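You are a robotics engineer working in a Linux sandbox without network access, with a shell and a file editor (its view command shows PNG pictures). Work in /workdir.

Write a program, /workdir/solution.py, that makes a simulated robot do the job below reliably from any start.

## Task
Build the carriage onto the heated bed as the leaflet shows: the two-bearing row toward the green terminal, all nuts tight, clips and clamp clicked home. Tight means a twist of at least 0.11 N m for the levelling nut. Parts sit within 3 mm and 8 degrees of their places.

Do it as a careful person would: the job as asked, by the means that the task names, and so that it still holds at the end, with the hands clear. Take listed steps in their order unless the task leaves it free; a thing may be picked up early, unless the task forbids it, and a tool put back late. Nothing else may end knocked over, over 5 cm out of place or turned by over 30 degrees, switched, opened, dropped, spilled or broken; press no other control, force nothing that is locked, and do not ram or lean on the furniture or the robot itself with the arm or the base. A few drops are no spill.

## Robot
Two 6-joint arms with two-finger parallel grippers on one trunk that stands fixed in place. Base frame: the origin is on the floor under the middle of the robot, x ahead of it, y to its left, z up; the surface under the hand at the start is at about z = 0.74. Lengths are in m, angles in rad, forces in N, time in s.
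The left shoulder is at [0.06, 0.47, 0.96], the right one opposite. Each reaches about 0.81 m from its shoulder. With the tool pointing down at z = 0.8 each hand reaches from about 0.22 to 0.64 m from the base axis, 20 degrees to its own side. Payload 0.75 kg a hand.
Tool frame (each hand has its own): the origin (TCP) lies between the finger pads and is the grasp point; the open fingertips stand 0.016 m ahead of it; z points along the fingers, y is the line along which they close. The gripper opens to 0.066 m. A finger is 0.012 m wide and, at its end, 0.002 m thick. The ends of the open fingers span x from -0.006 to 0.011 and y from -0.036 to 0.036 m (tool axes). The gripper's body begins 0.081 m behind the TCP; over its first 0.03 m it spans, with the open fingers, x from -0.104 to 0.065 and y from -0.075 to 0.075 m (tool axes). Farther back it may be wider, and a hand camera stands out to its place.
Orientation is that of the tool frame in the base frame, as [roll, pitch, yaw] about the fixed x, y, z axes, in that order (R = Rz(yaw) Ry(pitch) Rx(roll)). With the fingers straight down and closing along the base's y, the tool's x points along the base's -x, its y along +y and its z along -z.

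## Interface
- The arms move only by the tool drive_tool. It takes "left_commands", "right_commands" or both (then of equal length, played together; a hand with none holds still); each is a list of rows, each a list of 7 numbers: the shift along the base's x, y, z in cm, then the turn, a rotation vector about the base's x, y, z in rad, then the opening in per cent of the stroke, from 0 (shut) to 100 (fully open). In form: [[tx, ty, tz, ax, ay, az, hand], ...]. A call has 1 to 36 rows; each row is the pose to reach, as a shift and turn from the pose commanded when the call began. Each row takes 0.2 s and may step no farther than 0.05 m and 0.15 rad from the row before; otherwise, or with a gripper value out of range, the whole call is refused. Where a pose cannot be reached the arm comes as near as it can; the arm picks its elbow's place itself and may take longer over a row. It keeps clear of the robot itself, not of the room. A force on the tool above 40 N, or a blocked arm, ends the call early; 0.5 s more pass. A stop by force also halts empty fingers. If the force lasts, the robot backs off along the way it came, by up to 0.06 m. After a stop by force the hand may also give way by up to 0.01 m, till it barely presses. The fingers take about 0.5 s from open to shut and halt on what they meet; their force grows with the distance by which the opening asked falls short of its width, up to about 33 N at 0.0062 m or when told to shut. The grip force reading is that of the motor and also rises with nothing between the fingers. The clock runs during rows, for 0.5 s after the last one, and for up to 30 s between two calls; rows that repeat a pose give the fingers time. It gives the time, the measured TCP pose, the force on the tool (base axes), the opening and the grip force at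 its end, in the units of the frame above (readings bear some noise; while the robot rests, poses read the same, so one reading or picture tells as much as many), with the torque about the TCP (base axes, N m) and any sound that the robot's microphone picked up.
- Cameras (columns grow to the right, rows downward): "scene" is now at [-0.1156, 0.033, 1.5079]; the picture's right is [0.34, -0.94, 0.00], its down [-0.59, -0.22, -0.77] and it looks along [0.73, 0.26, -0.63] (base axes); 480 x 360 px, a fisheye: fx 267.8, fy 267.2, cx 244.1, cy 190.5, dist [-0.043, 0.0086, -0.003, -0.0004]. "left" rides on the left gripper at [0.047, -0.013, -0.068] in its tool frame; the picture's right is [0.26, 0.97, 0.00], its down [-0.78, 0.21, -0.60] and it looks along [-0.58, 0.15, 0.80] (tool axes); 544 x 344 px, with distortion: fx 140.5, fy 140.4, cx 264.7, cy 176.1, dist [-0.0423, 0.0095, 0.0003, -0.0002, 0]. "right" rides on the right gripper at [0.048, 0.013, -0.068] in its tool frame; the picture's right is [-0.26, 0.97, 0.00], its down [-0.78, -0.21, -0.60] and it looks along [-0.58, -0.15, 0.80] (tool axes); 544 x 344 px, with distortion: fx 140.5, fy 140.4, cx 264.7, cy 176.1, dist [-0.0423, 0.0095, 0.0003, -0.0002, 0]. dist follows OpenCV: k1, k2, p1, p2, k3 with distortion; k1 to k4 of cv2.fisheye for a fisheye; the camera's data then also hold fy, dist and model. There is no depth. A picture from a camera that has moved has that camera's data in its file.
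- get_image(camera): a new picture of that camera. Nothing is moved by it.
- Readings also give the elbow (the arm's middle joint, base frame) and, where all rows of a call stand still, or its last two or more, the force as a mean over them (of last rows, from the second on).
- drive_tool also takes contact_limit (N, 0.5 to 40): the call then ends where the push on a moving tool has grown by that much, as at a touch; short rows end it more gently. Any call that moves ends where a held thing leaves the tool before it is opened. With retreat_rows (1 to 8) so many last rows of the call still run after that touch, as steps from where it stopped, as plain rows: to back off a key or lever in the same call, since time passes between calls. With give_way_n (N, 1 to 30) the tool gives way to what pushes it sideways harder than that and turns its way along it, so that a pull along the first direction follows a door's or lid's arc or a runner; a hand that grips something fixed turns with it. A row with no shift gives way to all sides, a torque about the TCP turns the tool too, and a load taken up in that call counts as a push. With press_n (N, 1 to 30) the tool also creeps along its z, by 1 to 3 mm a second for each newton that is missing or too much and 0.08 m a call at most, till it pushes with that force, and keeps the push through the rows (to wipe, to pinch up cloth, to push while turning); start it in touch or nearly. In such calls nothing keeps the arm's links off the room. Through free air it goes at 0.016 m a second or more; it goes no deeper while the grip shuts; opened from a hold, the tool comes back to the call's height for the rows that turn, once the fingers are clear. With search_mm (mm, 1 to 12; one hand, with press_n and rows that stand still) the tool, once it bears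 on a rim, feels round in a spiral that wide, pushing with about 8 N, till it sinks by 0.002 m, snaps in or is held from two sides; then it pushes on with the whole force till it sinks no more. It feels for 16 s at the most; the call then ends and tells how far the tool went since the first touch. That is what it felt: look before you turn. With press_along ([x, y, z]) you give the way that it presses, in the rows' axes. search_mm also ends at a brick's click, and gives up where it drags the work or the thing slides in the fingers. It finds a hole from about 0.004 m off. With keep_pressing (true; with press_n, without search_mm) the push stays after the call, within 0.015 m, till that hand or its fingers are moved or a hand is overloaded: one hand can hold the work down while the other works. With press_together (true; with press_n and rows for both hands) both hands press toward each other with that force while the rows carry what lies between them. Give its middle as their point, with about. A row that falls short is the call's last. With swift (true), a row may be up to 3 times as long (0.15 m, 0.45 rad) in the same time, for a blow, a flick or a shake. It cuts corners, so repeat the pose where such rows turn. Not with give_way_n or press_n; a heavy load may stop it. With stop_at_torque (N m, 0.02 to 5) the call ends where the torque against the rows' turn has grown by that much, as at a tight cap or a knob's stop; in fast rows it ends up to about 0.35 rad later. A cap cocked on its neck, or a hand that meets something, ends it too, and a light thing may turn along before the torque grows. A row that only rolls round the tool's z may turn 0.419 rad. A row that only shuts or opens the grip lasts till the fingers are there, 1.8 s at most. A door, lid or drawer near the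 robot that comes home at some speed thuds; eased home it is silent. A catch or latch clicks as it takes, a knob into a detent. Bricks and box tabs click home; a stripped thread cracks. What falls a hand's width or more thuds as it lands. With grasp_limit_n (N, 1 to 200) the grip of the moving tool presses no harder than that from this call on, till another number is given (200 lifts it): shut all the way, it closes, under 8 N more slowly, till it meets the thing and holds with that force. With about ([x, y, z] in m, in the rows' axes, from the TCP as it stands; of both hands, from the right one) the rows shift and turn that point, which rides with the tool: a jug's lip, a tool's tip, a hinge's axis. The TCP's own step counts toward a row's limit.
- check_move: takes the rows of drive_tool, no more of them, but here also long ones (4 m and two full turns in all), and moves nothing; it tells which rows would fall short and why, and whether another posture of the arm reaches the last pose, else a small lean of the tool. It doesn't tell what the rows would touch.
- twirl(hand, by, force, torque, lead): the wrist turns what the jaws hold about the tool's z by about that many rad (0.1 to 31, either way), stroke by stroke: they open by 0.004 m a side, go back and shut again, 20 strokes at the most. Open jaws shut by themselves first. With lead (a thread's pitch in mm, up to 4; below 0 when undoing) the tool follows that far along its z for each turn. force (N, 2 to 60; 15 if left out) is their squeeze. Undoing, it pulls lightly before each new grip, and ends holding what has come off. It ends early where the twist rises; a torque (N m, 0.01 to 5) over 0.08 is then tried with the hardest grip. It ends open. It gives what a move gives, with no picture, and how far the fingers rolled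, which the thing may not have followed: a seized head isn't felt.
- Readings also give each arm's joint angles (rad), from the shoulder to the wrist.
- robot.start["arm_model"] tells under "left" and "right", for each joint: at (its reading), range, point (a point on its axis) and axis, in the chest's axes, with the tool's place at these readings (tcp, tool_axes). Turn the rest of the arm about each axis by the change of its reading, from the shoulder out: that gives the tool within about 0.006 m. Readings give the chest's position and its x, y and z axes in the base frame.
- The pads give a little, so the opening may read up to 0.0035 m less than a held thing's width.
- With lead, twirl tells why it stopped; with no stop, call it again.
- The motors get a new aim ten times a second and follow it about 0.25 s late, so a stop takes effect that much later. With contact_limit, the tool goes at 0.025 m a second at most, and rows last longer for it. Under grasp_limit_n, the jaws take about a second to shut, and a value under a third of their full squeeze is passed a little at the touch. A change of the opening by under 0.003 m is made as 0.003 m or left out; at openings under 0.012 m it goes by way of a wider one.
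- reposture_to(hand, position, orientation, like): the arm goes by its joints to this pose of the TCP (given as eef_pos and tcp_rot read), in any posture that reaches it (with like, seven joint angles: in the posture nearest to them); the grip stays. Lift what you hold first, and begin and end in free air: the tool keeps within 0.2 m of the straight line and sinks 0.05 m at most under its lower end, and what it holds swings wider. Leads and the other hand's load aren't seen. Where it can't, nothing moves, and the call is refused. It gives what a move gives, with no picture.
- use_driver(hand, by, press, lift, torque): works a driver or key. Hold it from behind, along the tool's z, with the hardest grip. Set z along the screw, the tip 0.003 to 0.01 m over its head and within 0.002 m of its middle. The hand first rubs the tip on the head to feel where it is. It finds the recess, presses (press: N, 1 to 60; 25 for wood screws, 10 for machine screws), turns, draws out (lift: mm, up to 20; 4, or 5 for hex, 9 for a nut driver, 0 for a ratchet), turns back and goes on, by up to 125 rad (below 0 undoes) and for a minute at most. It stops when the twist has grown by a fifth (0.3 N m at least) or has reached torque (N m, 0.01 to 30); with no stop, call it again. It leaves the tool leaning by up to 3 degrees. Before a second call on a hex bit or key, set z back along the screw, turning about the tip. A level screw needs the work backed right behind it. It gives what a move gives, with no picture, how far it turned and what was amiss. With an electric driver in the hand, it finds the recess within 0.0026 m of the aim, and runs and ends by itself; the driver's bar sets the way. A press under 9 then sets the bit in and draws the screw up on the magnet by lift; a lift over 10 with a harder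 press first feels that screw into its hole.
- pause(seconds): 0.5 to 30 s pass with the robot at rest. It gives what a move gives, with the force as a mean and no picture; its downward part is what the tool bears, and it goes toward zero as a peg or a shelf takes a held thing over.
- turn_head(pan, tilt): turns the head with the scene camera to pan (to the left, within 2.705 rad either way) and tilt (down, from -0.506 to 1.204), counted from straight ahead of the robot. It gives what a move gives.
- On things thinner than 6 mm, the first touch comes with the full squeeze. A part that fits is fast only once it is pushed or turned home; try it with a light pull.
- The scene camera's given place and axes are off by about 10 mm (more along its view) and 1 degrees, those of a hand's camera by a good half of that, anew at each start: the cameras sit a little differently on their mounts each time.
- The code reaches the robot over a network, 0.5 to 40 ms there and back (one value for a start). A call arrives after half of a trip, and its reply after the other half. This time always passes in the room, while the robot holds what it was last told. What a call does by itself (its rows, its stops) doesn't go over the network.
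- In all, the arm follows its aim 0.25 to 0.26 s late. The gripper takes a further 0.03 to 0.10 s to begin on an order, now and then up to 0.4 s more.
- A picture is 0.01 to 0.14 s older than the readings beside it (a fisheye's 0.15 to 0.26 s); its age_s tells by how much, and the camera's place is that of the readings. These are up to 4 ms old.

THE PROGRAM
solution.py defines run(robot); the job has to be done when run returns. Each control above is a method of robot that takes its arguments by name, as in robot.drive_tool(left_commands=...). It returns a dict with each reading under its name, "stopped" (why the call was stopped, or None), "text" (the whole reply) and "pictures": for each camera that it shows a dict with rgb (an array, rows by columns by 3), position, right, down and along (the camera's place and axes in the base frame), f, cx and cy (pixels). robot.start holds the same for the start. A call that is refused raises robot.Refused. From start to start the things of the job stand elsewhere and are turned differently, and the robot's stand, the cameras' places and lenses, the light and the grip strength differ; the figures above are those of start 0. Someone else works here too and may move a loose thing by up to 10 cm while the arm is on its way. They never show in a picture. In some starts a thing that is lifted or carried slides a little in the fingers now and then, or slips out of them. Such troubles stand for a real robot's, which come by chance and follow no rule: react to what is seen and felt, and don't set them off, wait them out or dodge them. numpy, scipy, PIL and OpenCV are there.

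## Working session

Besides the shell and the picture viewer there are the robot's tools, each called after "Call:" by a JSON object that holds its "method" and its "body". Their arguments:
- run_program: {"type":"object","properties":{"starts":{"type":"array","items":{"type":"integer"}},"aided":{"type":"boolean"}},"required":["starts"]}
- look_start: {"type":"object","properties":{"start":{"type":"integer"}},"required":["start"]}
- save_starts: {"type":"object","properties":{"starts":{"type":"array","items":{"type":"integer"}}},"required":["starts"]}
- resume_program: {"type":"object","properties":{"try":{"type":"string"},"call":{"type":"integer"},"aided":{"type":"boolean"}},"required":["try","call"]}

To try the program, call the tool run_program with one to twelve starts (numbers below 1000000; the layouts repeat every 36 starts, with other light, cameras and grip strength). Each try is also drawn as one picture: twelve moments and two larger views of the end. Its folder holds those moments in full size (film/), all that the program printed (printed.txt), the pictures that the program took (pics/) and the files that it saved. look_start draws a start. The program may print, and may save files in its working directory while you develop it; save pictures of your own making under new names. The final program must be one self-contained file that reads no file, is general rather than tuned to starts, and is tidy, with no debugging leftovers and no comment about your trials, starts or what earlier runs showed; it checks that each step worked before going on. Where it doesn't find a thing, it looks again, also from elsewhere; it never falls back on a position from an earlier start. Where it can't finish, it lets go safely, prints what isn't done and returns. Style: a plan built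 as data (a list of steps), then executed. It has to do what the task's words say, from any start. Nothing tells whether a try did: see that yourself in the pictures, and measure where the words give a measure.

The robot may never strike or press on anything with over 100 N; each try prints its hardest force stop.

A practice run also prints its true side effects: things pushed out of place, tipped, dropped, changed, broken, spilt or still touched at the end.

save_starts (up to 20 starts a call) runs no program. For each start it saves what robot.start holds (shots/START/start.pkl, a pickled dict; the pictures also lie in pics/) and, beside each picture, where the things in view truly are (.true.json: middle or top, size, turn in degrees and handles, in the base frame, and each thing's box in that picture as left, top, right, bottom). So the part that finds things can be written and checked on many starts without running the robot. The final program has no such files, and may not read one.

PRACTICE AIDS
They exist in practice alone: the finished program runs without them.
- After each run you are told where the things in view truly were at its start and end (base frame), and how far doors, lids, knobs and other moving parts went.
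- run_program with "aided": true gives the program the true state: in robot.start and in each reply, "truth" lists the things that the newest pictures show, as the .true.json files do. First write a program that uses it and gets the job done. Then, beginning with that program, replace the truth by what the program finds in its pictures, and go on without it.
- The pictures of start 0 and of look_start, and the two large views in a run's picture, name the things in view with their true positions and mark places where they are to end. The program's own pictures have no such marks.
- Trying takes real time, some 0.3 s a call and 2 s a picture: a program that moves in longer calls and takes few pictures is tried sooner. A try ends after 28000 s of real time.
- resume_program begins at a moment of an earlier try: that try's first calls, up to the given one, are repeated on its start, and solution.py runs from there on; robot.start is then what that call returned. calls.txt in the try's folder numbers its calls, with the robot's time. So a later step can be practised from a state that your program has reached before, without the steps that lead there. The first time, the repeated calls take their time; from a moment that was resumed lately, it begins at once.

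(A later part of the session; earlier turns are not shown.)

View /workdir/runs/032_start10/film.png

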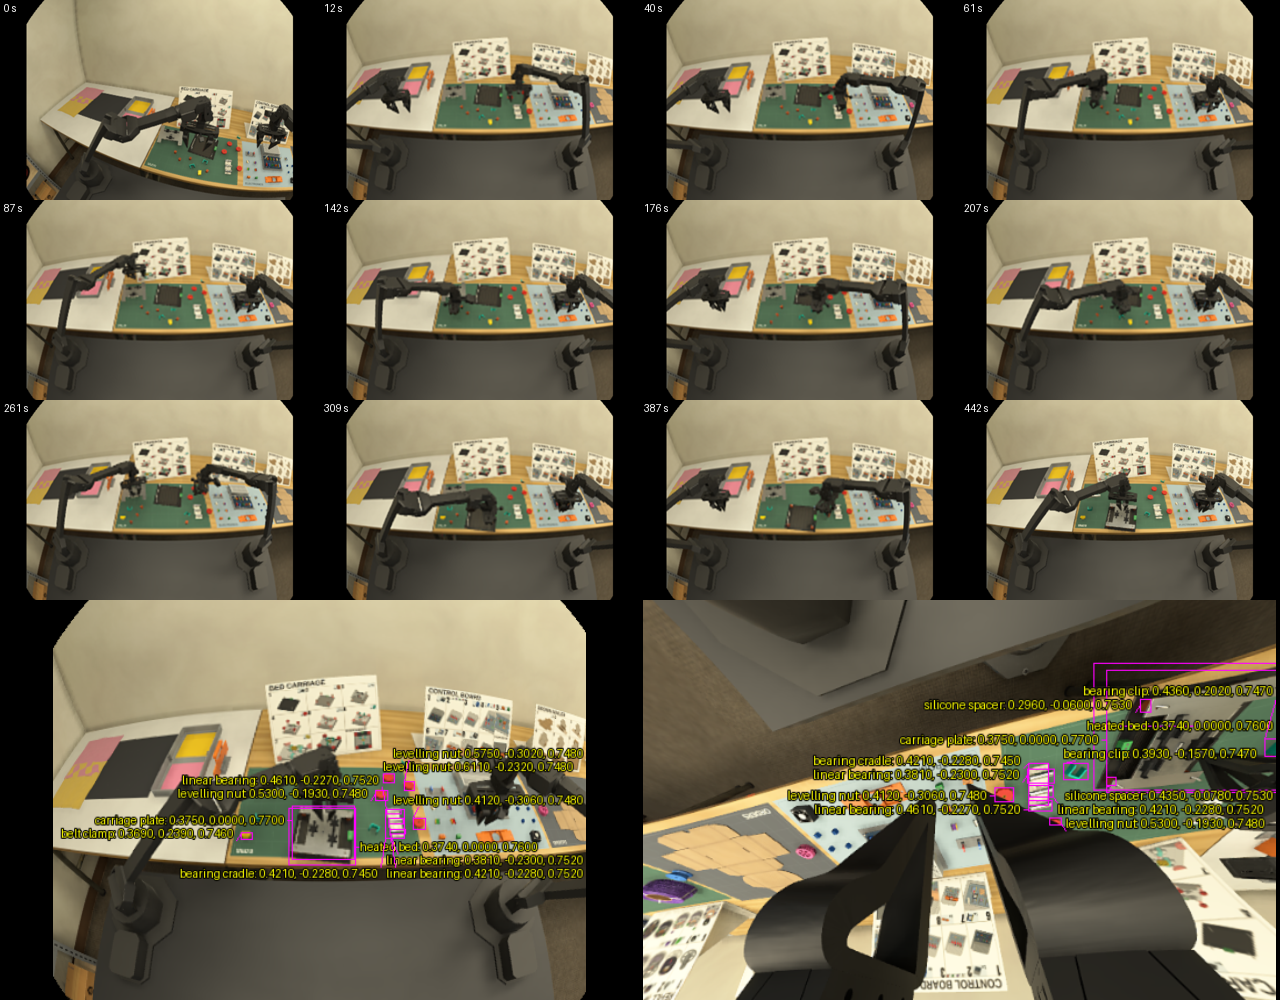

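Call:
{"method": "run_program", "body": {"starts": [0,2,3,4,5,7,10,13], "aided": true}}

```text
start 0: the program ran to its end; ended at 1314 s after 872 calls; force stops 0; side effects: none; picture: runs/033_start0/film.png
truly, at the start (base frame, m): heated bed middle [0.537, -0.011, 0.76], turned -91.0 degrees; carriage plate middle [0.498, 0.256, 0.762], turned -101.0 degrees; silicone spacer middle [0.322, 0.106, 0.749], turned -26.0 degrees; silicone spacer middle [0.396, 0.081, 0.749], turned -180.0 degrees; silicone spacer middle [0.394, -0.044, 0.749], turned 157.0 degrees; silicone spacer middle [0.362, 0.29, 0.749], turned 53.0 degrees; linear bearing middle [0.404, -0.196, 0.752], turned -158.0 degrees; linear bearing middle [0.441, -0.181, 0.752], turned -158.0 degrees; linear bearing middle [0.478, -0.165, 0.752], turned -158.0 degrees; levelling nut middle [0.31, -0.091, 0.748], turned -40.0 degrees; levelling nut middle [0.318, -0.247, 0.748], turned 1.0 degrees; levelling nut middle [0.595, -0.193, 0.748], turned 178.0 degrees; levelling nut middle [0.654, -0.222, 0.748], turned -15.0 degrees; bearing clip middle [0.359, 0.166, 0.747], turned 5.0 degrees; bearing clip middle [0.495, -0.269, 0.747], turned -59.0 degrees; bearing clip middle [0.555, -0.25, 0.747], turned -18.0 degrees
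truly, at the end (base frame, m): heated bed middle [0.403, 0.007, 0.76], turned -114.0 degrees; carriage plate middle [0.403, 0.008, 0.77], turned -114.0 degrees; silicone spacer middle [0.311, -0.029, 0.753], turned -4.0 degrees; silicone spacer middle [0.368, 0.1, 0.753], turned 6.0 degrees; linear bearing middle [0.404, -0.196, 0.752], turned -158.0 degrees; linear bearing middle [0.441, -0.181, 0.752], turned -158.0 degrees; linear bearing middle [0.478, -0.165, 0.752], turned -158.0 degrees; levelling nut middle [0.368, 0.1, 0.774], turned 64.0 degrees; levelling nut middle [0.31, -0.028, 0.779], turned 0.0 degrees; levelling nut middle [0.438, -0.085, 0.779], turned -138.0 degrees; levelling nut middle [0.495, 0.042, 0.779], turned -17.0 degrees; bearing clip middle [0.359, 0.166, 0.747], turned 5.0 degrees; bearing clip middle [0.495, -0.269, 0.747], turned -59.0 degrees; bearing clip middle [0.555, -0.25, 0.747], turned -18.0 degrees; belt clamp middle [0.337, 0.229, 0.746], turned 149.0 degrees; green terminal block middle [0.355, -0.385, 0.75], turned -82.0 degrees
put on spacer 4: the bed is no longer where it was
put on spacer 4: the bed is no longer where it was
tighten nut 1: a nut is no longer where it was
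tighten nut 1: a nut is no longer where it was
tighten nut 1: a nut is no longer where it was
tighten nut 1: a nut is no longer where it was
Not done: tighten nut 1; tighten nut 3; tighten nut 2; tighten nut 4; lay in bearing 1; lay in bearing 2; lay in bearing 3; click home clip 1; click home clip 2; click home clip 3; click home the belt clamp; check the carriage

start 2: the program ran to its end; ended at 1075 s after 682 calls; force stops 0; side effects: none; picture: runs/033_start2/film.png
truly, at the start (base frame, m): heated bed middle [0.534, 0.03, 0.76], turned -83.0 degrees; carriage plate middle [0.557, 0.255, 0.762], turned -79.0 degrees; silicone spacer middle [0.322, 0.227, 0.749], turned 41.0 degrees; silicone spacer middle [0.386, 0.289, 0.749], turned 116.0 degrees; silicone spacer middle [0.393, 0.18, 0.749], turned 13.0 degrees; silicone spacer middle [0.31, 0.189, 0.749], turned 175.0 degrees; linear bearing middle [0.422, -0.203, 0.752], turned 156.0 degrees; linear bearing middle [0.459, -0.219, 0.752], turned 156.0 degrees; linear bearing middle [0.495, -0.236, 0.752], turned 156.0 degrees; levelling nut middle [0.502, -0.132, 0.748], turned 163.0 degrees; levelling nut middle [0.336, -0.244, 0.748], turned -58.0 degrees; levelling nut middle [0.358, 0.008, 0.748], turned 138.0 degrees; levelling nut middle [0.637, -0.199, 0.748], turned 56.0 degrees; bearing clip middle [0.288, -0.178, 0.747], turned -151.0 degrees; bearing clip middle [0.655, -0.336, 0.747], turned 75.0 degrees; belt clamp middle [0.401, 0.136, 0.746], turned -165.0 degrees
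truly, at the end (base frame, m): heated bed middle [0.376, -0.005, 0.76], turned -84.0 degrees; carriage plate middle [0.376, -0.005, 0.77], turned -84.0 degrees; silicone spacer middle [0.299, 0.057, 0.753], turned 1.0 degrees; silicone spacer middle [0.438, 0.073, 0.753], turned -58.0 degrees; silicone spacer middle [0.314, -0.082, 0.753], turned -162.0 degrees; silicone spacer middle [0.453, -0.067, 0.753], turned 4.0 degrees; linear bearing middle [0.422, -0.203, 0.752], turned 156.0 degrees; linear bearing middle [0.459, -0.219, 0.752], turned 156.0 degrees; linear bearing middle [0.495, -0.236, 0.752], turned 156.0 degrees; levelling nut middle [0.501, -0.132, 0.748], turned 163.0 degrees; levelling nut middle [0.453, -0.067, 0.779], turned 84.0 degrees; levelling nut middle [0.336, -0.046, 0.752], turned -6.0 degrees; levelling nut middle [0.637, -0.199, 0.748], turned 56.0 degrees; bearing clip middle [0.288, -0.178, 0.747], turned -151.0 degrees; bearing clip middle [0.655, -0.336, 0.747], turned 75.0 degrees; belt clamp middle [0.401, 0.136, 0.746], turned -165.0 degrees
draw the bed within reach: the grip on a screw of the bed failed
put on nut 1: the bed is no longer where it was
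put on nut 2: the bed is no longer where it was
put on nut 2: the bed is no longer where it was
put on nut 2: the bed is no longer where it was
put on nut 2: the bed is no longer where it was
Not done: put on nut 2; put on nut 3; put on nut 4; tighten nut 1; tighten nut 3; tighten nut 2; tighten nut 4; lay in bearing 1; lay in bearing 2; lay in bearing 3; click home clip 1; click home clip 2; click home clip 3; click home the belt clamp; check the carriage

start 3: the program ran to its end; ended at 934 s after 578 calls; force stops 0; side effects: none; picture: runs/033_start3/film.png
truly, at the start (base frame, m): heated bed middle [0.54, 0.015, 0.76], turned -90.0 degrees; carriage plate middle [0.553, 0.258, 0.762], turned -109.0 degrees; silicone spacer middle [0.386, 0.098, 0.749], turned 114.0 degrees; silicone spacer middle [0.415, -0.029, 0.749], turned -165.0 degrees; silicone spacer middle [0.316, -0.008, 0.749], turned 151.0 degrees; silicone spacer middle [0.599, -0.127, 0.749], turned 70.0 degrees; linear bearing middle [0.355, -0.168, 0.752], turned 178.0 degrees; linear bearing middle [0.395, -0.169, 0.752], turned 178.0 degrees; linear bearing middle [0.435, -0.17, 0.752], turned 178.0 degrees; levelling nut middle [0.621, -0.288, 0.748], turned -79.0 degrees; levelling nut middle [0.645, -0.179, 0.748], turned 95.0 degrees; levelling nut middle [0.338, -0.229, 0.748], turned -174.0 degrees; levelling nut middle [0.492, -0.115, 0.748], turned -19.0 degrees; bearing clip middle [0.408, 0.197, 0.747], turned -84.0 degrees; bearing clip middle [0.419, -0.082, 0.747], turned -168.0 degrees; bearing clip middle [0.529, -0.182, 0.747], turned 99.0 degrees
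truly, at the end (base frame, m): heated bed middle [0.385, 0.001, 0.76], turned -90.0 degrees; carriage plate middle [0.386, 0.001, 0.77], turned -90.0 degrees; silicone spacer middle [0.455, 0.071, 0.753], turned -110.0 degrees; silicone spacer middle [0.315, 0.072, 0.753], turned 37.0 degrees; silicone spacer middle [0.315, -0.068, 0.753], turned -70.0 degrees; silicone spacer middle [0.454, -0.07, 0.753], turned -155.0 degrees; linear bearing middle [0.355, -0.168, 0.752], turned 178.0 degrees; linear bearing middle [0.395, -0.169, 0.752], turned 178.0 degrees; linear bearing middle [0.435, -0.17, 0.752], turned 178.0 degrees; levelling nut middle [0.625, -0.284, 0.748], turned -79.0 degrees; levelling nut middle [0.649, -0.18, 0.748], turned 91.0 degrees; levelling nut middle [0.315, 0.071, 0.779], turned 73.0 degrees; levelling nut middle [0.455, -0.069, 0.779], turned -87.0 degrees; bearing clip middle [0.408, 0.197, 0.747], turned -84.0 degrees; bearing clip middle [0.48, -0.218, 0.747], turned 94.0 degrees; belt clamp middle [0.397, 0.142, 0.746], turned 60.0 degrees
put on nut 3: the bed is no longer where it was
put on nut 3: the bed is no longer where it was
put on nut 3: the bed is no longer where it was
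put on nut 3: the bed is no longer where it was
Not done: put on nut 3; put on nut 4; tighten nut 1; tighten nut 3; tighten nut 2; tighten nut 4; lay in bearing 1; lay in bearing 2; lay in bearing 3; click home clip 1; click home clip 2; click home clip 3; click home the belt clamp; check the carriage

start 4: the program ran to its end; ended at 1123 s after 729 calls; force stops 0; side effects: none; picture: runs/033_start4/film.png
truly, at the start (base frame, m): heated bed middle [0.54, 0.065, 0.76], turned -90.0 degrees; carriage plate middle [0.543, 0.295, 0.762], turned -90.0 degrees; silicone spacer middle [0.395, 0.361, 0.749], turned 141.0 degrees; silicone spacer middle [0.457, 0.185, 0.749], turned -7.0 degrees; silicone spacer middle [0.369, -0.006, 0.749], turned -137.0 degrees; silicone spacer middle [0.422, 0.157, 0.749], turned 166.0 degrees; linear bearing middle [0.342, -0.133, 0.752], turned -146.0 degrees; linear bearing middle [0.375, -0.11, 0.752], turned -146.0 degrees; linear bearing middle [0.408, -0.088, 0.752], turned -146.0 degrees; levelling nut middle [0.341, 0.127, 0.748], turned 5.0 degrees; levelling nut middle [0.615, -0.244, 0.748], turned -165.0 degrees; levelling nut middle [0.349, -0.216, 0.748], turned 95.0 degrees; levelling nut middle [0.525, -0.16, 0.748], turned -97.0 degrees; bearing clip middle [0.315, 0.247, 0.747], turned 36.0 degrees; bearing clip middle [0.378, 0.244, 0.747], turned -41.0 degrees; bearing clip middle [0.357, 0.055, 0.747], turned -132.0 degrees
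truly, at the end (base frame, m): heated bed middle [0.394, 0.163, 0.76], turned -114.0 degrees; carriage plate middle [0.394, 0.162, 0.77], turned -114.0 degrees; silicone spacer middle [0.302, 0.126, 0.753], turned -45.0 degrees; silicone spacer middle [0.43, 0.07, 0.753], turned -3.0 degrees; linear bearing middle [0.342, -0.133, 0.752], turned -146.0 degrees; linear bearing middle [0.375, -0.11, 0.752], turned -146.0 degrees; linear bearing middle [0.408, -0.088, 0.752], turned -146.0 degrees; levelling nut middle [0.487, 0.198, 0.779], turned 5.0 degrees; levelling nut middle [0.359, 0.255, 0.774], turned -89.0 degrees; levelling nut middle [0.43, 0.07, 0.779], turned -129.0 degrees; levelling nut middle [0.302, 0.127, 0.779], turned -96.0 degrees; bearing clip middle [0.332, 0.284, 0.747], turned -86.0 degrees; bearing clip middle [0.376, 0.282, 0.747], turned 69.0 degrees; green terminal block middle [0.355, -0.335, 0.75], turned -82.0 degrees; fan bracket middle [0.355, -0.495, 0.745], turned -87.0 degrees; red stepper driver middle [0.42, -0.335, 0.746], turned -84.0 degrees
tighten nut 1: a nut is no longer where it was
tighten nut 1: a nut is no longer where it was
tighten nut 1: a nut is no longer where it was
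tighten nut 1: a nut is no longer where it was
Not done: tighten nut 1; tighten nut 3; tighten nut 2; tighten nut 4; lay in bearing 1; lay in bearing 2; lay in bearing 3; click home clip 1; click home clip 2; click home clip 3; click home the belt clamp; check the carriage

start 5: the program ran to its end; ended at 1080 s after 665 calls; force stops 0; side effects: none; picture: runs/033_start5/film.png
truly, at the start (base frame, m): heated bed middle [0.554, 0.02, 0.76], turned -92.0 degrees; carriage plate middle [0.498, 0.239, 0.762], turned -104.0 degrees; silicone spacer middle [0.368, 0.187, 0.749], turned 53.0 degrees; silicone spacer middle [0.363, 0.087, 0.749], turned 58.0 degrees; silicone spacer middle [0.356, -0.126, 0.749], turned 14.0 degrees; silicone spacer middle [0.374, -0.071, 0.749], turned -33.0 degrees; linear bearing middle [0.307, -0.21, 0.752], turned -170.0 degrees; linear bearing middle [0.346, -0.203, 0.752], turned -170.0 degrees; linear bearing middle [0.386, -0.196, 0.752], turned -170.0 degrees; levelling nut middle [0.5, -0.27, 0.748], turned 42.0 degrees; levelling nut middle [0.591, -0.172, 0.748], turned -112.0 degrees; levelling nut middle [0.571, -0.273, 0.748], turned 132.0 degrees; levelling nut middle [0.666, -0.238, 0.748], turned 175.0 degrees; bearing clip middle [0.422, 0.064, 0.747], turned -149.0 degrees; bearing clip middle [0.32, 0.032, 0.747], turned 170.0 degrees; bearing clip middle [0.312, 0.11, 0.747], turned 123.0 degrees
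truly, at the end (base frame, m): heated bed middle [0.382, -0.005, 0.76], turned -90.0 degrees; carriage plate middle [0.382, -0.005, 0.77], turned -90.0 degrees; silicone spacer middle [0.313, 0.065, 0.753], turned 83.0 degrees; silicone spacer middle [0.311, -0.075, 0.753], turned 40.0 degrees; linear bearing middle [0.307, -0.21, 0.752], turned -170.0 degrees; linear bearing middle [0.346, -0.203, 0.752], turned -170.0 degrees; linear bearing middle [0.386, -0.196, 0.752], turned -170.0 degrees; levelling nut middle [0.451, -0.075, 0.779], turned -92.0 degrees; levelling nut middle [0.599, -0.168, 0.748], turned -124.0 degrees; levelling nut middle [0.312, 0.065, 0.779], turned -26.0 degrees; levelling nut middle [0.666, -0.238, 0.748], turned 175.0 degrees; bearing clip middle [0.366, 0.256, 0.747], turned 148.0 degrees; bearing clip middle [0.327, 0.167, 0.747], turned 120.0 degrees; green terminal block middle [0.355, -0.385, 0.75], turned -82.0 degrees; orange terminal block middle [0.355, -0.325, 0.75], turned -97.0 degrees; red stepper driver middle [0.42, -0.385, 0.746], turned -84.0 degrees
put on nut 1: the bed is no longer where it was
put on nut 3: the bed is no longer where it was
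put on nut 3: the bed is no longer where it was
put on nut 3: the bed is no longer where it was
put on nut 3: the bed is no longer where it was
Not done: put on nut 3; put on nut 4; tighten nut 1; tighten nut 3; tighten nut 2; tighten nut 4; lay in bearing 1; lay in bearing 2; lay in bearing 3; click home clip 1; click home clip 2; click home clip 3; click home the belt clamp; check the carriage

start 7: the program ran to its end; ended at 876 s after 551 calls; force stops 0; side effects: none; picture: runs/033_start7/film.png
truly, at the start (base frame, m): heated bed middle [0.495, 0.035, 0.76], turned -94.0 degrees; carriage plate middle [0.561, 0.244, 0.762], turned -98.0 degrees; silicone spacer middle [0.388, 0.313, 0.749], turned -128.0 degrees; silicone spacer middle [0.318, 0.138, 0.749], turned 21.0 degrees; silicone spacer middle [0.301, 0.31, 0.749], turned 38.0 degrees; silicone spacer middle [0.341, 0.082, 0.749], turned -81.0 degrees; linear bearing middle [0.386, -0.221, 0.752], turned 174.0 degrees; linear bearing middle [0.426, -0.225, 0.752], turned 174.0 degrees; linear bearing middle [0.466, -0.229, 0.752], turned 174.0 degrees; levelling nut middle [0.34, 0.013, 0.748], turned -51.0 degrees; levelling nut middle [0.725, -0.262, 0.748], turned -75.0 degrees; levelling nut middle [0.624, -0.155, 0.748], turned -1.0 degrees; levelling nut middle [0.53, -0.191, 0.748], turned -147.0 degrees; bearing clip middle [0.406, 0.269, 0.747], turned -79.0 degrees; bearing clip middle [0.378, -0.103, 0.747], turned -34.0 degrees; bearing clip middle [0.323, -0.066, 0.747], turned -104.0 degrees
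truly, at the end (base frame, m): heated bed middle [0.392, -0.002, 0.76], turned -90.0 degrees; carriage plate middle [0.393, -0.002, 0.77], turned -90.0 degrees; silicone spacer middle [0.323, -0.072, 0.753], turned -15.0 degrees; silicone spacer middle [0.463, -0.072, 0.753], turned 67.0 degrees; silicone spacer middle [0.322, 0.068, 0.753], turned 13.0 degrees; silicone spacer middle [0.463, 0.068, 0.753], turned 146.0 degrees; linear bearing middle [0.386, -0.221, 0.752], turned 174.0 degrees; linear bearing middle [0.426, -0.225, 0.752], turned 174.0 degrees; linear bearing middle [0.466, -0.229, 0.752], turned 174.0 degrees; levelling nut middle [0.322, 0.067, 0.779], turned -162.0 degrees; levelling nut middle [0.725, -0.262, 0.748], turned -75.0 degrees; levelling nut middle [0.623, -0.152, 0.748], turned 1.0 degrees; levelling nut middle [0.463, -0.072, 0.779], turned 147.0 degrees; bearing clip middle [0.406, 0.269, 0.747], turned -79.0 degrees; bearing clip middle [0.435, -0.151, 0.747], turned 1.0 degrees; bearing clip middle [0.386, -0.142, 0.747], turned -179.0 degrees
put on nut 3: the bed is no longer where it was
put on nut 3: the bed is no longer where it was
put on nut 3: the bed is no longer where it was
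put on nut 3: the bed is no longer where it was
Not done: put on nut 3; put on nut 4; tighten nut 1; tighten nut 3; tighten nut 2; tighten nut 4; lay in bearing 1; lay in bearing 2; lay in bearing 3; click home clip 1; click home clip 2; click home clip 3; click home the belt clamp; check the carriage

start 10: the program ran to its end; ended at 2045 s after 1251 calls; force stops 0; side effects: none; picture: runs/033_start10/film.png
truly, at the start (base frame, m): heated bed middle [0.556, -0.048, 0.76], turned 172.0 degrees; carriage plate middle [0.578, 0.193, 0.762], turned -83.0 degrees; silicone spacer middle [0.424, 0.024, 0.749], turned -71.0 degrees; silicone spacer middle [0.4, 0.087, 0.749], turned -31.0 degrees; silicone spacer middle [0.447, 0.127, 0.749], turned -107.0 degrees; silicone spacer middle [0.357, -0.094, 0.749], turned 64.0 degrees; linear bearing middle [0.381, -0.23, 0.752], turned -178.0 degrees; linear bearing middle [0.421, -0.228, 0.752], turned -178.0 degrees; linear bearing middle [0.461, -0.227, 0.752], turned -178.0 degrees; levelling nut middle [0.611, -0.232, 0.748], turned 104.0 degrees; levelling nut middle [0.412, -0.306, 0.748], turned 134.0 degrees; levelling nut middle [0.53, -0.193, 0.748], turned 173.0 degrees; levelling nut middle [0.575, -0.302, 0.748], turned -56.0 degrees; bearing clip middle [0.421, -0.072, 0.747], turned -9.0 degrees; bearing clip middle [0.371, 0.001, 0.747], turned 31.0 degrees; bearing clip middle [0.704, -0.315, 0.747], turned 157.0 degrees
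truly, at the end (base frame, m): heated bed middle [0.452, -0.031, 0.76], turned -125.0 degrees; carriage plate middle [0.453, -0.032, 0.77], turned -125.0 degrees; silicone spacer middle [0.435, 0.067, 0.753], turned -31.0 degrees; silicone spacer middle [0.355, -0.048, 0.753], turned -75.0 degrees; linear bearing middle [0.381, -0.23, 0.752], turned -178.0 degrees; linear bearing middle [0.421, -0.228, 0.752], turned -178.0 degrees; linear bearing middle [0.461, -0.227, 0.752], turned -178.0 degrees; levelling nut middle [0.55, -0.013, 0.779], turned -145.0 degrees; levelling nut middle [0.434, 0.067, 0.778], turned 177.0 degrees; levelling nut middle [0.47, -0.128, 0.779], turned 116.0 degrees; levelling nut middle [0.355, -0.048, 0.779], turned -154.0 degrees; bearing clip middle [0.326, 0.191, 0.747], turned -30.0 degrees; bearing clip middle [0.704, -0.315, 0.747], turned 157.0 degrees; belt clamp middle [0.482, 0.174, 0.749], turned -4.0 degrees; orange terminal block middle [0.355, -0.375, 0.75], turned -97.0 degrees; green terminal block middle [0.355, -0.435, 0.75], turned -82.0 degrees
draw the bed within reach: a spacer is no longer where it was
draw the bed within reach: the left arm was stopped in row 13 (left hand): the held thing left the tool; the commanded pose is now the measured one
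draw the bed within reach: the grip on a screw of the bed failed
put on spacer 1: a spacer did not go onto its seat
put on nut 4: the bed is no longer where it was
tighten nut 1: a nut is no longer where it was
tighten nut 1: a nut did not come tight
tighten nut 1: a nut did not come tight
tighten nut 1: a nut is no longer where it was
Not done: tighten nut 1; tighten nut 3; tighten nut 2; tighten nut 4; lay in bearing 1; lay in bearing 2; lay in bearing 3; click home clip 1; click home clip 2; click home clip 3; click home the belt clamp; check the carriage

start 13: the program ran to its end; ended at 572 s after 354 calls; force stops 0; side effects: none; picture: runs/033_start13/film.png
truly, at the start (base frame, m): heated bed middle [0.582, 0.037, 0.76], turned -92.0 degrees; carriage plate middle [0.567, 0.251, 0.762], turned -74.0 degrees; silicone spacer middle [0.349, 0.356, 0.749], turned 147.0 degrees; silicone spacer middle [0.421, 0.0, 0.749], turned 137.0 degrees; silicone spacer middle [0.423, -0.07, 0.749], turned -135.0 degrees; silicone spacer middle [0.394, 0.05, 0.749], turned -62.0 degrees; linear bearing middle [0.435, -0.12, 0.752], turned 175.0 degrees; linear bearing middle [0.475, -0.123, 0.752], turned 175.0 degrees; linear bearing middle [0.515, -0.127, 0.752], turned 175.0 degrees; levelling nut middle [0.44, -0.192, 0.748], turned 179.0 degrees; levelling nut middle [0.541, -0.201, 0.748], turned -110.0 degrees; levelling nut middle [0.692, -0.137, 0.748], turned -87.0 degrees; levelling nut middle [0.587, -0.114, 0.748], turned 157.0 degrees; bearing clip middle [0.422, 0.191, 0.747], turned 35.0 degrees; bearing clip middle [0.46, -0.027, 0.747], turned -179.0 degrees; belt clamp middle [0.376, -0.002, 0.746], turned -81.0 degrees
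truly, at the end (base frame, m): heated bed middle [0.582, 0.037, 0.76], turned -92.0 degrees; carriage plate middle [0.567, 0.251, 0.762], turned -74.0 degrees; silicone spacer middle [0.379, -0.165, 0.749], turned 4.0 degrees; silicone spacer middle [0.386, -0.107, 0.749], turned -157.0 degrees; linear bearing middle [0.435, -0.12, 0.752], turned 175.0 degrees; linear bearing middle [0.475, -0.123, 0.752], turned 175.0 degrees; linear bearing middle [0.515, -0.127, 0.752], turned 175.0 degrees; levelling nut middle [0.44, -0.192, 0.748], turned 179.0 degrees; levelling nut middle [0.541, -0.201, 0.748], turned -110.0 degrees; levelling nut middle [0.692, -0.137, 0.748], turned -87.0 degrees; levelling nut middle [0.587, -0.114, 0.748], turned 157.0 degrees; bearing clip middle [0.429, 0.335, 0.747], turned -172.0 degrees; bearing clip middle [0.422, 0.191, 0.747], turned 35.0 degrees; bearing clip middle [0.475, 0.224, 0.747], turned 31.0 degrees; belt clamp middle [0.376, -0.002, 0.746], turned -81.0 degrees; green terminal block middle [0.405, -0.335, 0.75], turned -82.0 degrees
draw the bed within reach: a clamp is no longer where it was
draw the bed within reach: a clamp is no longer where it was
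draw the bed within reach: a clamp is no longer where it was
draw the bed within reach: a clamp is no longer where it was
Not done: draw the bed within reach; put on spacer 1; put on spacer 2; put on spacer 3; put on spacer 4; put on the plate; put on nut 1; put on nut 2; put on nut 3; put on nut 4; tighten nut 1; tighten nut 3; tighten nut 2; tighten nut 4; lay in bearing 1; lay in bearing 2; lay in bearing 3; click home clip 1; click home clip 2; click home clip 3; click home the belt clamp; check the carriage
```

```bash
cd /workdir; awk 'NR%14==1' /tmp/mem.log | tr '\n' ';'; echo; sort -k2 -n /tmp/mem.log | tail -1; grep -h END runs/033*/say.txt; du -sh runs/033_start0; df -h . | tail -1; sed -n '/^== 7 /,$p' runs/033_start4/say.txt | grep -v -E "^(stock|board )" | cut -c1-130 | head -120
```

```text
00:46:49 336 0 0.00;00:51:30 2664 24 2.95;00:56:11 3121 24 0.26;01:00:51 3290 21 0.32;01:05:31 3028 18 0.29;01:10:12 1682 9 0.26;01:14:52 795 3 0.10;01:19:32 786 3 0.05;01:24:13 831 3 0.06;
01:04:31 3472 21 0.35
END call 872 t 1314 real 1515
END call 1251 t 2045 real 2225
END call 354 t 572 real 672
END call 682 t 1075 real 1241
END call 578 t 934 real 1056
END call 729 t 1123 real 1364
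END call 665 t 1080 real 1253
END call 551 t 876 real 1040
255M	runs/033_start0
/dev/vda        252G  4.7G   77G   6% /
== 7 put on nut 1 call 259 t 448 real 558
[260] take nut right [ 523.7 -157.6  748.5] 0.09 leans -0.2 -0.2
  [263] hover 0.98 [ 0.5 -0.2  0. ] T[ 1 -2  0]
  [264] down r miss [-1.1  1.   0.6] 0.2 F [1.  0.5 1.6] w 0.0544
  [271] hold nut 0.98 [-0.   0.2  0.7] w 0.0384 T[ 2 -1  0]t1
  [271] base bed 0.89 [0.7 0.5 0. ] -0.13 T[ 3 -2 17]
  [272] tap [0. 0.] h 4.8 xy [-0.6 -0.2] F 0.6 G[0 0 5] t1 y-74
  [273] low h -0.1 F 1.5 G[0 0 0] t0 y-73
  [277] seated nut 0.99 [-1.1 -0.3  0. ] G[0 0 0] t0 y-72
== 8 put on nut 2 call 277 t 477 real 588
[278] take nut left [330.3 -50.7 748.5] 0.09 leans -0.2 -0.2
  [281] hover 0.99 [ 0.9 -0.   0. ] T[ 2 -1  0]
  [282] down l miss [ 0.3 -0.1 -2. ] 0.4 F [ 1.5 -2.5  2.8] w 0.0536
  [289] hold nut 0.98 [-0.2 -0.   0.2] w 0.0389 T[ 5 -2  0]t1
  [289] base bed 0.95 [-1.4 -1.   0. ] -0.11 T[ 4 -1 17]
  [290] tap [0. 0.] h 4.5 xy [0.2 0.5] F 0.4 G[0 0 4] t1 y29
  [291] low h -0.1 F 1.7 G[0 0 0] t0 y29
  [295] seated nut 0.99 [0.2 0.7 0. ] G[0 0 0] t0 y29
== 9 put on nut 3 call 295 t 514 real 625
[296] take nut right [ 348.3 -214.3  748.5] 0.16 leans -0.4 -0.4
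  [299] hover 0.99 [-0.3 -0.4  0. ] T[ 1 -1  0]
  [300] down r miss [-0.3 -0.4 -1.5] 0.5 F [-6.  -5.9  1.9] w 0.0542
  [307] hold nut 0.98 [-0.4 -0.2  0.6] w 0.0386 T[ 2 -2  0]t1
  [307] base bed 0.84 [0.2 0.6 0. ] -0.09 T[ 4 -2 17]
  [308] tap [0. 0.] h 8.2 xy [0.5 0.2] F 1.9 G[-1  0  8] t1 y-106
  [309] tap [0.  1.3] h 9.1 xy [1.8 3.1] F 5.3 G[0 3 9] t2 y-106
  [310] tap [-0.  -1.3] h 5.2 xy [1.  0.2] F 0.9 G[0 0 5] t2 y-106
  [311] low h 1.5 F 0.2 G[0 0 1] t1 y-106
  [315] seated nut 0.98 [0.7 0.2 0. ] G[0 0 0] t0 y-106
== 10 put on nut 4 call 315 t 545 real 658
[315] take nut right [ 613.6 -239.6  748.5] 0.49 leans -0.6 -0.6
  [318] hover 0.99 [ 0.7 -1.   0. ] T[ 1 -3  0]
  [319] down r miss [-0.  -0.7 -0.3] 0.3 F [-10.7  -7.5   3.8] w 0.0536
   joint route right [ 0.5556  0.9467  0.9178 -0.5445  1.2296 -1.5194] [1.1135 1.0612 0.6949 0.3958 0.8589 2.6176]
  [327] hold nut 0.94 [0.1 0.7 1.4] w 0.0378 T[ 5 -2  0]t2
  [327] base bed 0.94 [0.6 0.1 0. ] 0.3 T[ 3 -2 17]
  [328] tap [0. 0.] h 9.1 xy [3.5 0.1] F 4.5 G[4 0 9] t2 y-30
  [329] tap [0.  1.3] h 4.6 xy [ 0.  -0.3] F 1.5 G[0 0 5] t2 y-30
  [330] low h -0.8 F 2.1 G[0 0 0] t0 y-29
  [334] seated nut 0.98 [-0.9 -0.7  0. ] G[0 0 0] t0 y-30
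== 11 tighten nut 1 call 334 t 578 real 697
  [340] stroke 0 fit 0.99 l miss [ 2.  -1.3 -0.7] 0.2 F [ 0.9 -1.3 -0.2] w 0.0519
  [342] rolled 2.85 twist 0.08 free 0.1 [-2.2  3.6  0.1] 0.0382 G[ 0  0 -1] t0 y2
  [346] stroke 1 fit 0.99 l miss [ 0.6  0.9 -0.3] 1.1 F [ 1.7 -1.3 -0.6] w 0.0523
  [348] rolled 2.84 twist 0.07 free 0.08 [ 0.1  0.5 -0.4] 0.0389 G[ 0  1 -1] t0 y37
  [352] stroke 2 fit 0.99 l miss [ 0.3 -0.4  0.2] 1.1 F [ 0.2 -0.2 -1.1] w 0.0519
  [354] rolled 2.84 twist 0.04 free 0.08 [-0.3  0.8 -0.3] 0.0393 G[ 0  1 -2] t0 y72
  [358] stroke 3 fit 0.99 l miss [ 0.3 -0.4  0.1] 0.4 F [ 0.3  0.  -0.7] w 0.0523
  [360] rolled 2.84 twist 0.08 free 0.07 [-0.7  0.9 -0.3] 0.0393 G[ 1  0 -3] t0 y106
  [364] stroke 4 fit 0.99 l miss [-0.3  0.6  0.2] 0.9 F [-0.2 -0.4  0.3] w 0.0523
  [366] rolled 2.85 twist 0.1 free 0.08 [ 1.8 -0.3 -0.2] 0.0382 G[ 0  0 -4] t0 y144
  [370] stroke 5 fit 0.99 l miss [-1.   0.9  0.2] 0.9 F [ 1.2 -1.2 -1.1] w 0.0523
  [372] rolled 2.84 twist 0.02 free 0.08 [ 1.5  0.2 -0.4] 0.0382 G[ 1  0 -4] t0 y180
  [376] stroke 6 fit 0.99 l miss [-1.1  0.4  0.3] 0.6 F [-1.4  0.8 -1.6] w 0.0523
   ! 378 stopped in row 13 (left hand): the torque grew by the amount asked; the commanded pose is now the measured one None True
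  [378] rolled 1.82 twist -0.15 free 0.08 [ 4.3  3.2 -0.4] 0.0374 G[ 0  0 -5] t0 y-75
  [379] creep 1.95 twist 0.25 G[ 0  0 -5] t0 y-76
  [380] creep 2.11 twist -0.02 G[-1 -1 -5] t0 y-77
  [381] creep 2.26 twist 0.08 G[ 0  0 -5] t0 y-78
  [382] creep 2.41 twist 0.03 G[ 0  0 -5] t0 y-81
   ! 383 stopped in row 1 (left hand): the held thing left the tool; the commanded pose is now the measured one None True
  [383] creep 2.57 twist -0.03 G[-1 -1 -5] t0 y-80
  [384] creep 2.72 twist 0.03 G[-1 -1 -5] t0 y-80
  [385] creep 2.87 twist 0.03 G[-1 -1 -5] t0 y-80
TROUBLE [388] tighten nut 1: a nut is no longer where it was
  [464] stroke 0 fit 0.99 l miss [ 2.7 -0.6 -1.3] 0.8 F [-1.4  1.  -3.3] w 0.0517
   ! 466 stopped in row 5 (left hand): the held thing left the tool; the commanded pose is now the measured one None True
  [466] rolled -1.21 twist 0.03 free 0.1 [-7.1  0.8  3.4] 0.0189 G[ 0  0 -5] t0 y-144
   ! 467 stopped in row 1 (left hand): the held thing left the tool; the commanded pose is now the measured one None True
  [467] creep -1.06 twist -0.0 G[ 0  0 -5] t0 y-109
  [468] creep -0.92 twist 0.04 G[ 0  0 -5] t0 y-109
  [469] creep -0.75 twist 0.08 G[ 0  0 -5] t0 y-109
  [470] creep -0.61 twist 0.07 G[ 0  0 -5] t0 y-109
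  [471] creep -0.46 twist 0.05 G[ 0  0 -5] t0 y-109
  [472] creep -0.31 twist 0.01 G[ 0  0 -5] t0 y-109
  [473] creep -0.15 twist 0.1 G[ 0  0 -5] t0 y-109
  [474] creep -0.01 twist 0.11 G[ 0  0 -5] t0 y-109
  [475] creep 0.15 twist 0.07 G[ 0  0 -5] t0 y-109
  [476] creep 0.3 twist 0.03 G[ 0  0 -5] t0 y-109
  [477] creep 0.45 twist 0.02 G[ 0  0 -5] t0 y-109
  [478] creep 0.6 twist 0.05 G[ 0  0 -5] t0 y-109
  [479] creep 0.75 twist 0.11 G[ 0  0 -5] t0 y-109
  [480] creep 0.9 twist 0.05 G[ 0  0 -5] t0 y-109
  [481] creep 1.04 twist 0.15 G[ 0  0 -5] t0 y-107
  [482] creep 1.19 twist 0.05 G[-1  0 -5] t0 y-105
  [483] creep 1.34 twist 0.12 G[-1  0 -5] t0 y-105
  [484] creep 1.48 twist 0.2 G[-1  0 -5] t0 y-100
  [485] creep 1.64 twist 0.19 G[-1  0 -5] t0 y-96
  [486] creep 1.79 twist 0.1 G[-1  0 -5] t0 y-88
  [487] creep 1.92 twist 0.16 G[ 0  0 -5] t0 y-88
  [488] creep 2.08 twist 0.18 G[ 0  0 -5] t0 y-87
  [489] creep 2.22 twist 0.15 G[ 0  0 -5] t0 y-84
  [490] creep 2.37 twist 0.11 G[ 0  0 -5] t0 y-80
  [491] creep 2.52 twist 0.08 G[ 0  0 -5] t0 y-74
  [492] creep 2.67 twist 0.12 G[ 0  0 -5] t0 y-71
  [493] creep 2.82 twist 0.07 G[ 0  0 -5] t0 y-71
TROUBLE [496] tighten nut 1: a nut is no longer where it was
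  [572] stroke 0 fit 0.99 l miss [-1.1 -2.2 -2.9] 1.7 F [-0.9  3.5 -1.9] w 0.0514
   ! 574 stopped in row 3 (left hand): the torque grew by the amount asked; the commanded pose is now the measured one None True
  [574] rolled -2.72 twist -0.14 free 0.1 [ 2.8 -2.8  4.3] 0.0357 G[ 0  0 -5] t0 y-90
  [575] creep -2.61 twist 0.29 G[ 0  0 -5] t0 y-91
  [576] creep -2.45 twist 0.11 G[ 0  0 -5] t0 y-92
  [577] creep -2.29 twist -0.09 G[ 0  0 -5] t0 y-93
   ! 578 stopped in row 1 (left hand): the held thing left the tool; the commanded pose is now the measured one None True
  [578] creep -2.15 twist 0.14 G[ 1  0 -5] t0 y-93
   ! 579 stopped in row 1 (left hand): the held thing left the tool; the commanded pose is now the measured one None True
  [579] creep -1.99 twist 0.08 G[ 1  0 -5] t0 y-76
  [580] creep -1.84 twist 0.03 G[-1 -1 -5] t0 y-65
  [581] creep -1.69 twist 0.06 G[-1 -1 -5] t0 y-65
  [582] creep -1.54 twist 0.02 G[-1 -1 -5] t0 y-65
  [583] creep -1.39 twist 0.01 G[-1 -1 -5] t0 y-65
  [584] creep -1.24 twist 0.11 G[-1 -1 -5] t0 y-65
  [585] creep -1.08 twist 0.05 G[-1 -1 -5] t0 y-65
  [586] creep -0.93 twist 0.14 G[-1 -1 -5] t0 y-65
  [587] creep -0.78 twist 0.11 G[-1 -1 -5] t0 y-65
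  [588] creep -0.63 twist 0.09 G[-1 -1 -5] t0 y-65
  [589] creep -0.48 twist 0.15 G[-1 -1 -5] t0 y-65
  [590] creep -0.32 twist 0.08 G[-1 -1 -5] t0 y-65
  [591] creep -0.17 twist 0.11 G[-1 -1 -5] t0 y-65
  [592] creep -0.03 twist 0.08 G[-1 -1 -5] t0 y-65
```

```bash
cd /workdir; pkill -f "free -m" ; free -m | head -2; for s in 0 10; do echo "-- $s"; sed -n '/^== 11 /,$p' runs/033_start$s/say.txt | grep -v -E "^(stock|board )" | cut -c1-130 | sed 's/; the commanded pose.*//' | head -34; done; grep -h " ! " runs/033*/say.txt | cut -d' ' -f6- | sed 's/row [0-9]*//' | sort | uniq -c
```

```text
               total        used        free      shared  buff/cache   available
Mem:            3984         365        3474          13         377        3619
-- 0
== 11 tighten nut 1 call 482 t 779 real 872
  [488] stroke 0 fit 0.99 l miss [-0.5  0.6 -0.8] 0.2 F [-1.3  1.   0.4] w 0.0515
  [490] rolled 2.84 twist 0.11 free 0.1 [2.2 0.  0.3] 0.0384 G[ 1  0 -1] t0 y-139
  [495] stroke 1 fit 0.99 l miss [-0.4  1.3  0.1] 0.2 F [ 0.2 -0.3  0.4] w 0.0524
  [497] rolled 2.84 twist 0.1 free 0.11 [ 1.2 -0.8 -0.3] 0.0381 G[ 0  1 -2] t0 y-104
  [501] stroke 2 fit 0.99 l miss [-1.4  0.9 -0. ] 0.3 F [-1.3  1.6  0. ] w 0.0521
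  [503] rolled 2.84 twist 0.05 free 0.11 [ 3.8 -0.6 -0.1] 0.0382 G[ 0  0 -2] t0 y-69
  [507] stroke 3 fit 0.99 l miss [-1.3  1.2 -0.1] 0.7 F [-1.   2.   0.2] w 0.0522
  [509] rolled 2.84 twist 0.14 free 0.1 [ 1.9 -1.5  0. ] 0.0384 G[ 0  0 -3] t0 y-35
  [514] stroke 4 fit 0.99 l miss [-0.2  0.4 -1. ] 0.3 F [-3.1  4.2  1.6] w 0.0524
  [516] rolled 2.85 twist 0.08 free 0.11 [2.9 0.1 0.2] 0.0386 G[ 1  0 -4] t0 y-1
  [521] stroke 5 fit 0.99 l miss [-0.6  0.2  0.3] 0.2 F [-3.4  4.3  1.2] w 0.0517
  [523] rolled 2.84 twist 0.08 free 0.1 [ 3.3  0.1 -0.2] 0.0384 G[ 1  1 -4] t0 y35
  [528] stroke 6 fit 0.99 l miss [ 0.   0.9 -0.1] 0.2 F [1.  0.7 0.4] w 0.0524
  [530] rolled 2.85 twist 0.11 free 0.09 [ 3.6 -1.3  0.7] 0.0295 G[ 0  0 -5] t0 y136
TROUBLE [533] tighten nut 1: a nut is no longer where it was
  [611] stroke 0 fit 0.99 l miss [-2.5  2.5 -1.3] 0.7 F [-0.4  0.2  0.5] w 0.0519
   ! 613 stopped in row 4 (left hand): the held thing left the tool
  [613] rolled -1.58 twist -0.02 free 0.1 [-7.7 -6.5  0.8] 0.0174 G[ 0  0 -5] t0 y95
  [614] creep -1.43 twist 0.04 G[ 0  0 -5] t0 y96
  [615] creep -1.28 twist 0.08 G[ 0  0 -5] t0 y96
  [616] creep -1.12 twist 0.09 G[ 0  0 -5] t0 y96
  [617] creep -0.97 twist 0.11 G[ 0  0 -5] t0 y96
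  [618] creep -0.82 twist 0.06 G[ 0  0 -5] t0 y96
  [619] creep -0.66 twist 0.07 G[ 0  0 -5] t0 y96
  [620] creep -0.52 twist 0.04 G[ 0  0 -5] t0 y96
  [621] creep -0.37 twist 0.05 G[ 0  0 -5] t0 y96
  [622] creep -0.21 twist 0.07 G[ 0  0 -5] t0 y96
  [623] creep -0.06 twist 0.02 G[ 0  0 -5] t0 y96
  [624] creep 0.09 twist 0.07 G[ 0  0 -5] t0 y96
  [625] creep 0.24 twist 0.13 G[ 0  0 -5] t0 y96
  [626] creep 0.39 twist 0.15 G[ 0  0 -5] t0 y96
  [627] creep 0.53 twist 0.11 G[ 0  0 -5] t0 y96
  [628] creep 0.68 twist 0.16 G[ 0  0 -5] t0 y96
-- 10
== 11 tighten nut 1 call 758 t 1192 real 1417
  [764] stroke 0 fit 0.99 l miss [ 1.1 -0.3  1.7] 0.4 F [ 1.4 -2.5  1.2] w 0.0517
   ! 766 stopped in row 6 (left hand): the held thing left the tool
  [766] rolled -0.72 twist -0.11 free 0.1 [ 8.1  7.  -6.1] 0.0209 G[ 1  0 -1] t0 y-57
  [767] creep -0.57 twist -0.01 G[0 0 0] t0 y-31
  [768] creep -0.43 twist 0.13 G[0 0 0] t0 y-28
  [769] creep -0.27 twist 0.09 G[-1  1  0] t0 y-27
  [770] creep -0.12 twist 0.08 G[-1  1  0] t0 y-27
  [771] creep 0.03 twist 0.11 G[1 0 0] t0 y-24
  [772] creep 0.19 twist 0.06 G[0 0 0] t0 y-21
  [773] creep 0.34 twist 0.07 G[0 0 0] t0 y-19
  [774] creep 0.49 twist 0.11 G[0 0 0] t0 y-19
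  [775] creep 0.64 twist 0.05 G[0 0 0] t0 y-19
  [776] creep 0.79 twist 0.1 G[0 0 0] t0 y-19
  [777] creep 0.94 twist 0.03 G[0 0 0] t0 y-19
  [778] creep 1.09 twist 0.01 G[0 0 0] t0 y-19
  [779] creep 1.24 twist 0.07 G[0 0 0] t0 y-19
  [780] creep 1.39 twist 0.06 G[0 0 0] t0 y-19
  [781] creep 1.54 twist 0.13 G[0 0 0] t0 y-19
  [782] creep 1.69 twist 0.06 G[0 0 0] t0 y-19
  [783] creep 1.84 twist 0.04 G[0 0 0] t0 y-19
  [784] creep 1.98 twist 0.05 G[0 0 0] t0 y-19
  [785] creep 2.13 twist 0.09 G[0 0 0] t0 y-19
  [786] creep 2.27 twist 0.11 G[0 0 0] t0 y-19
  [787] creep 2.43 twist 0.07 G[0 0 0] t0 y-19
  [788] creep 2.57 twist 0.11 G[0 0 0] t0 y-19
  [789] creep 2.72 twist 0.11 G[0 0 0] t0 y-19
  [790] creep 2.87 twist 0.09 G[0 0 0] t0 y-19
TROUBLE [793] tighten nut 1: a nut is no longer where it was
  [869] stroke 0 fit 0.99 l miss [-10.8   4.7 -29.1] 1.1 F [-6.7 10.4  1.2] w 0.0517
  [871] rolled 2.83 twist 0.06 free 0.1 [12.3 -6.9 30.4] 0.0 G[ 0  0 -1] t0 y161
  [876] stroke 1 fit 0.99 l miss [-10.6   5.6 -28.6] 1.2 F [-7.1 10.6  1.7] w 0.0515
  [878] rolled 2.84 twist 0.12 free 0.06 [10.8 -6.6 29.8] 0.0 G[ 0  0 -1] t0 y-159
  [883] stroke 2 fit 0.99 l miss [ -9.9   5.2 -27.2] 1.1 F [-6.8  9.1  1. ] w 0.052
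     12 stopped in  (left hand): the held thing left the tool; the commanded pose is now the measured one None True
      2 stopped in  (left hand): the torque grew by the amount asked; the commanded pose is now the measured one None True
```

```bash
cd /workdir; grep -n -i "roll\|twist" dev/e*.py old/*.py 2>/dev/null | cut -c1-200 | head -20; grep -l -i "tz\|twist\|stroke" runs/02*/say.txt
```

```text
dev/e13.py:1:def rolls(arm,by,rate=0.4,base=None):
dev/e13.py:15:            by=2.85-L.aim[5];st=L.drive(rolls(L,by),grasp_limit_n=12,stop_at_torque=0.15);rep('roll',st);total+=by;nut=nut.raised(-by*0.0007/2/np.pi)
dev/e13.py:17:            L.grip(0.05);L.drive(rolls(L,-2.85-L.aim[5]))
dev/e13.py:24:            st=L.drive(rolls(L,0.3,0.1));rep('fine',st)
runs/023_start7/say.txt
runs/024_start7/say.txt
```

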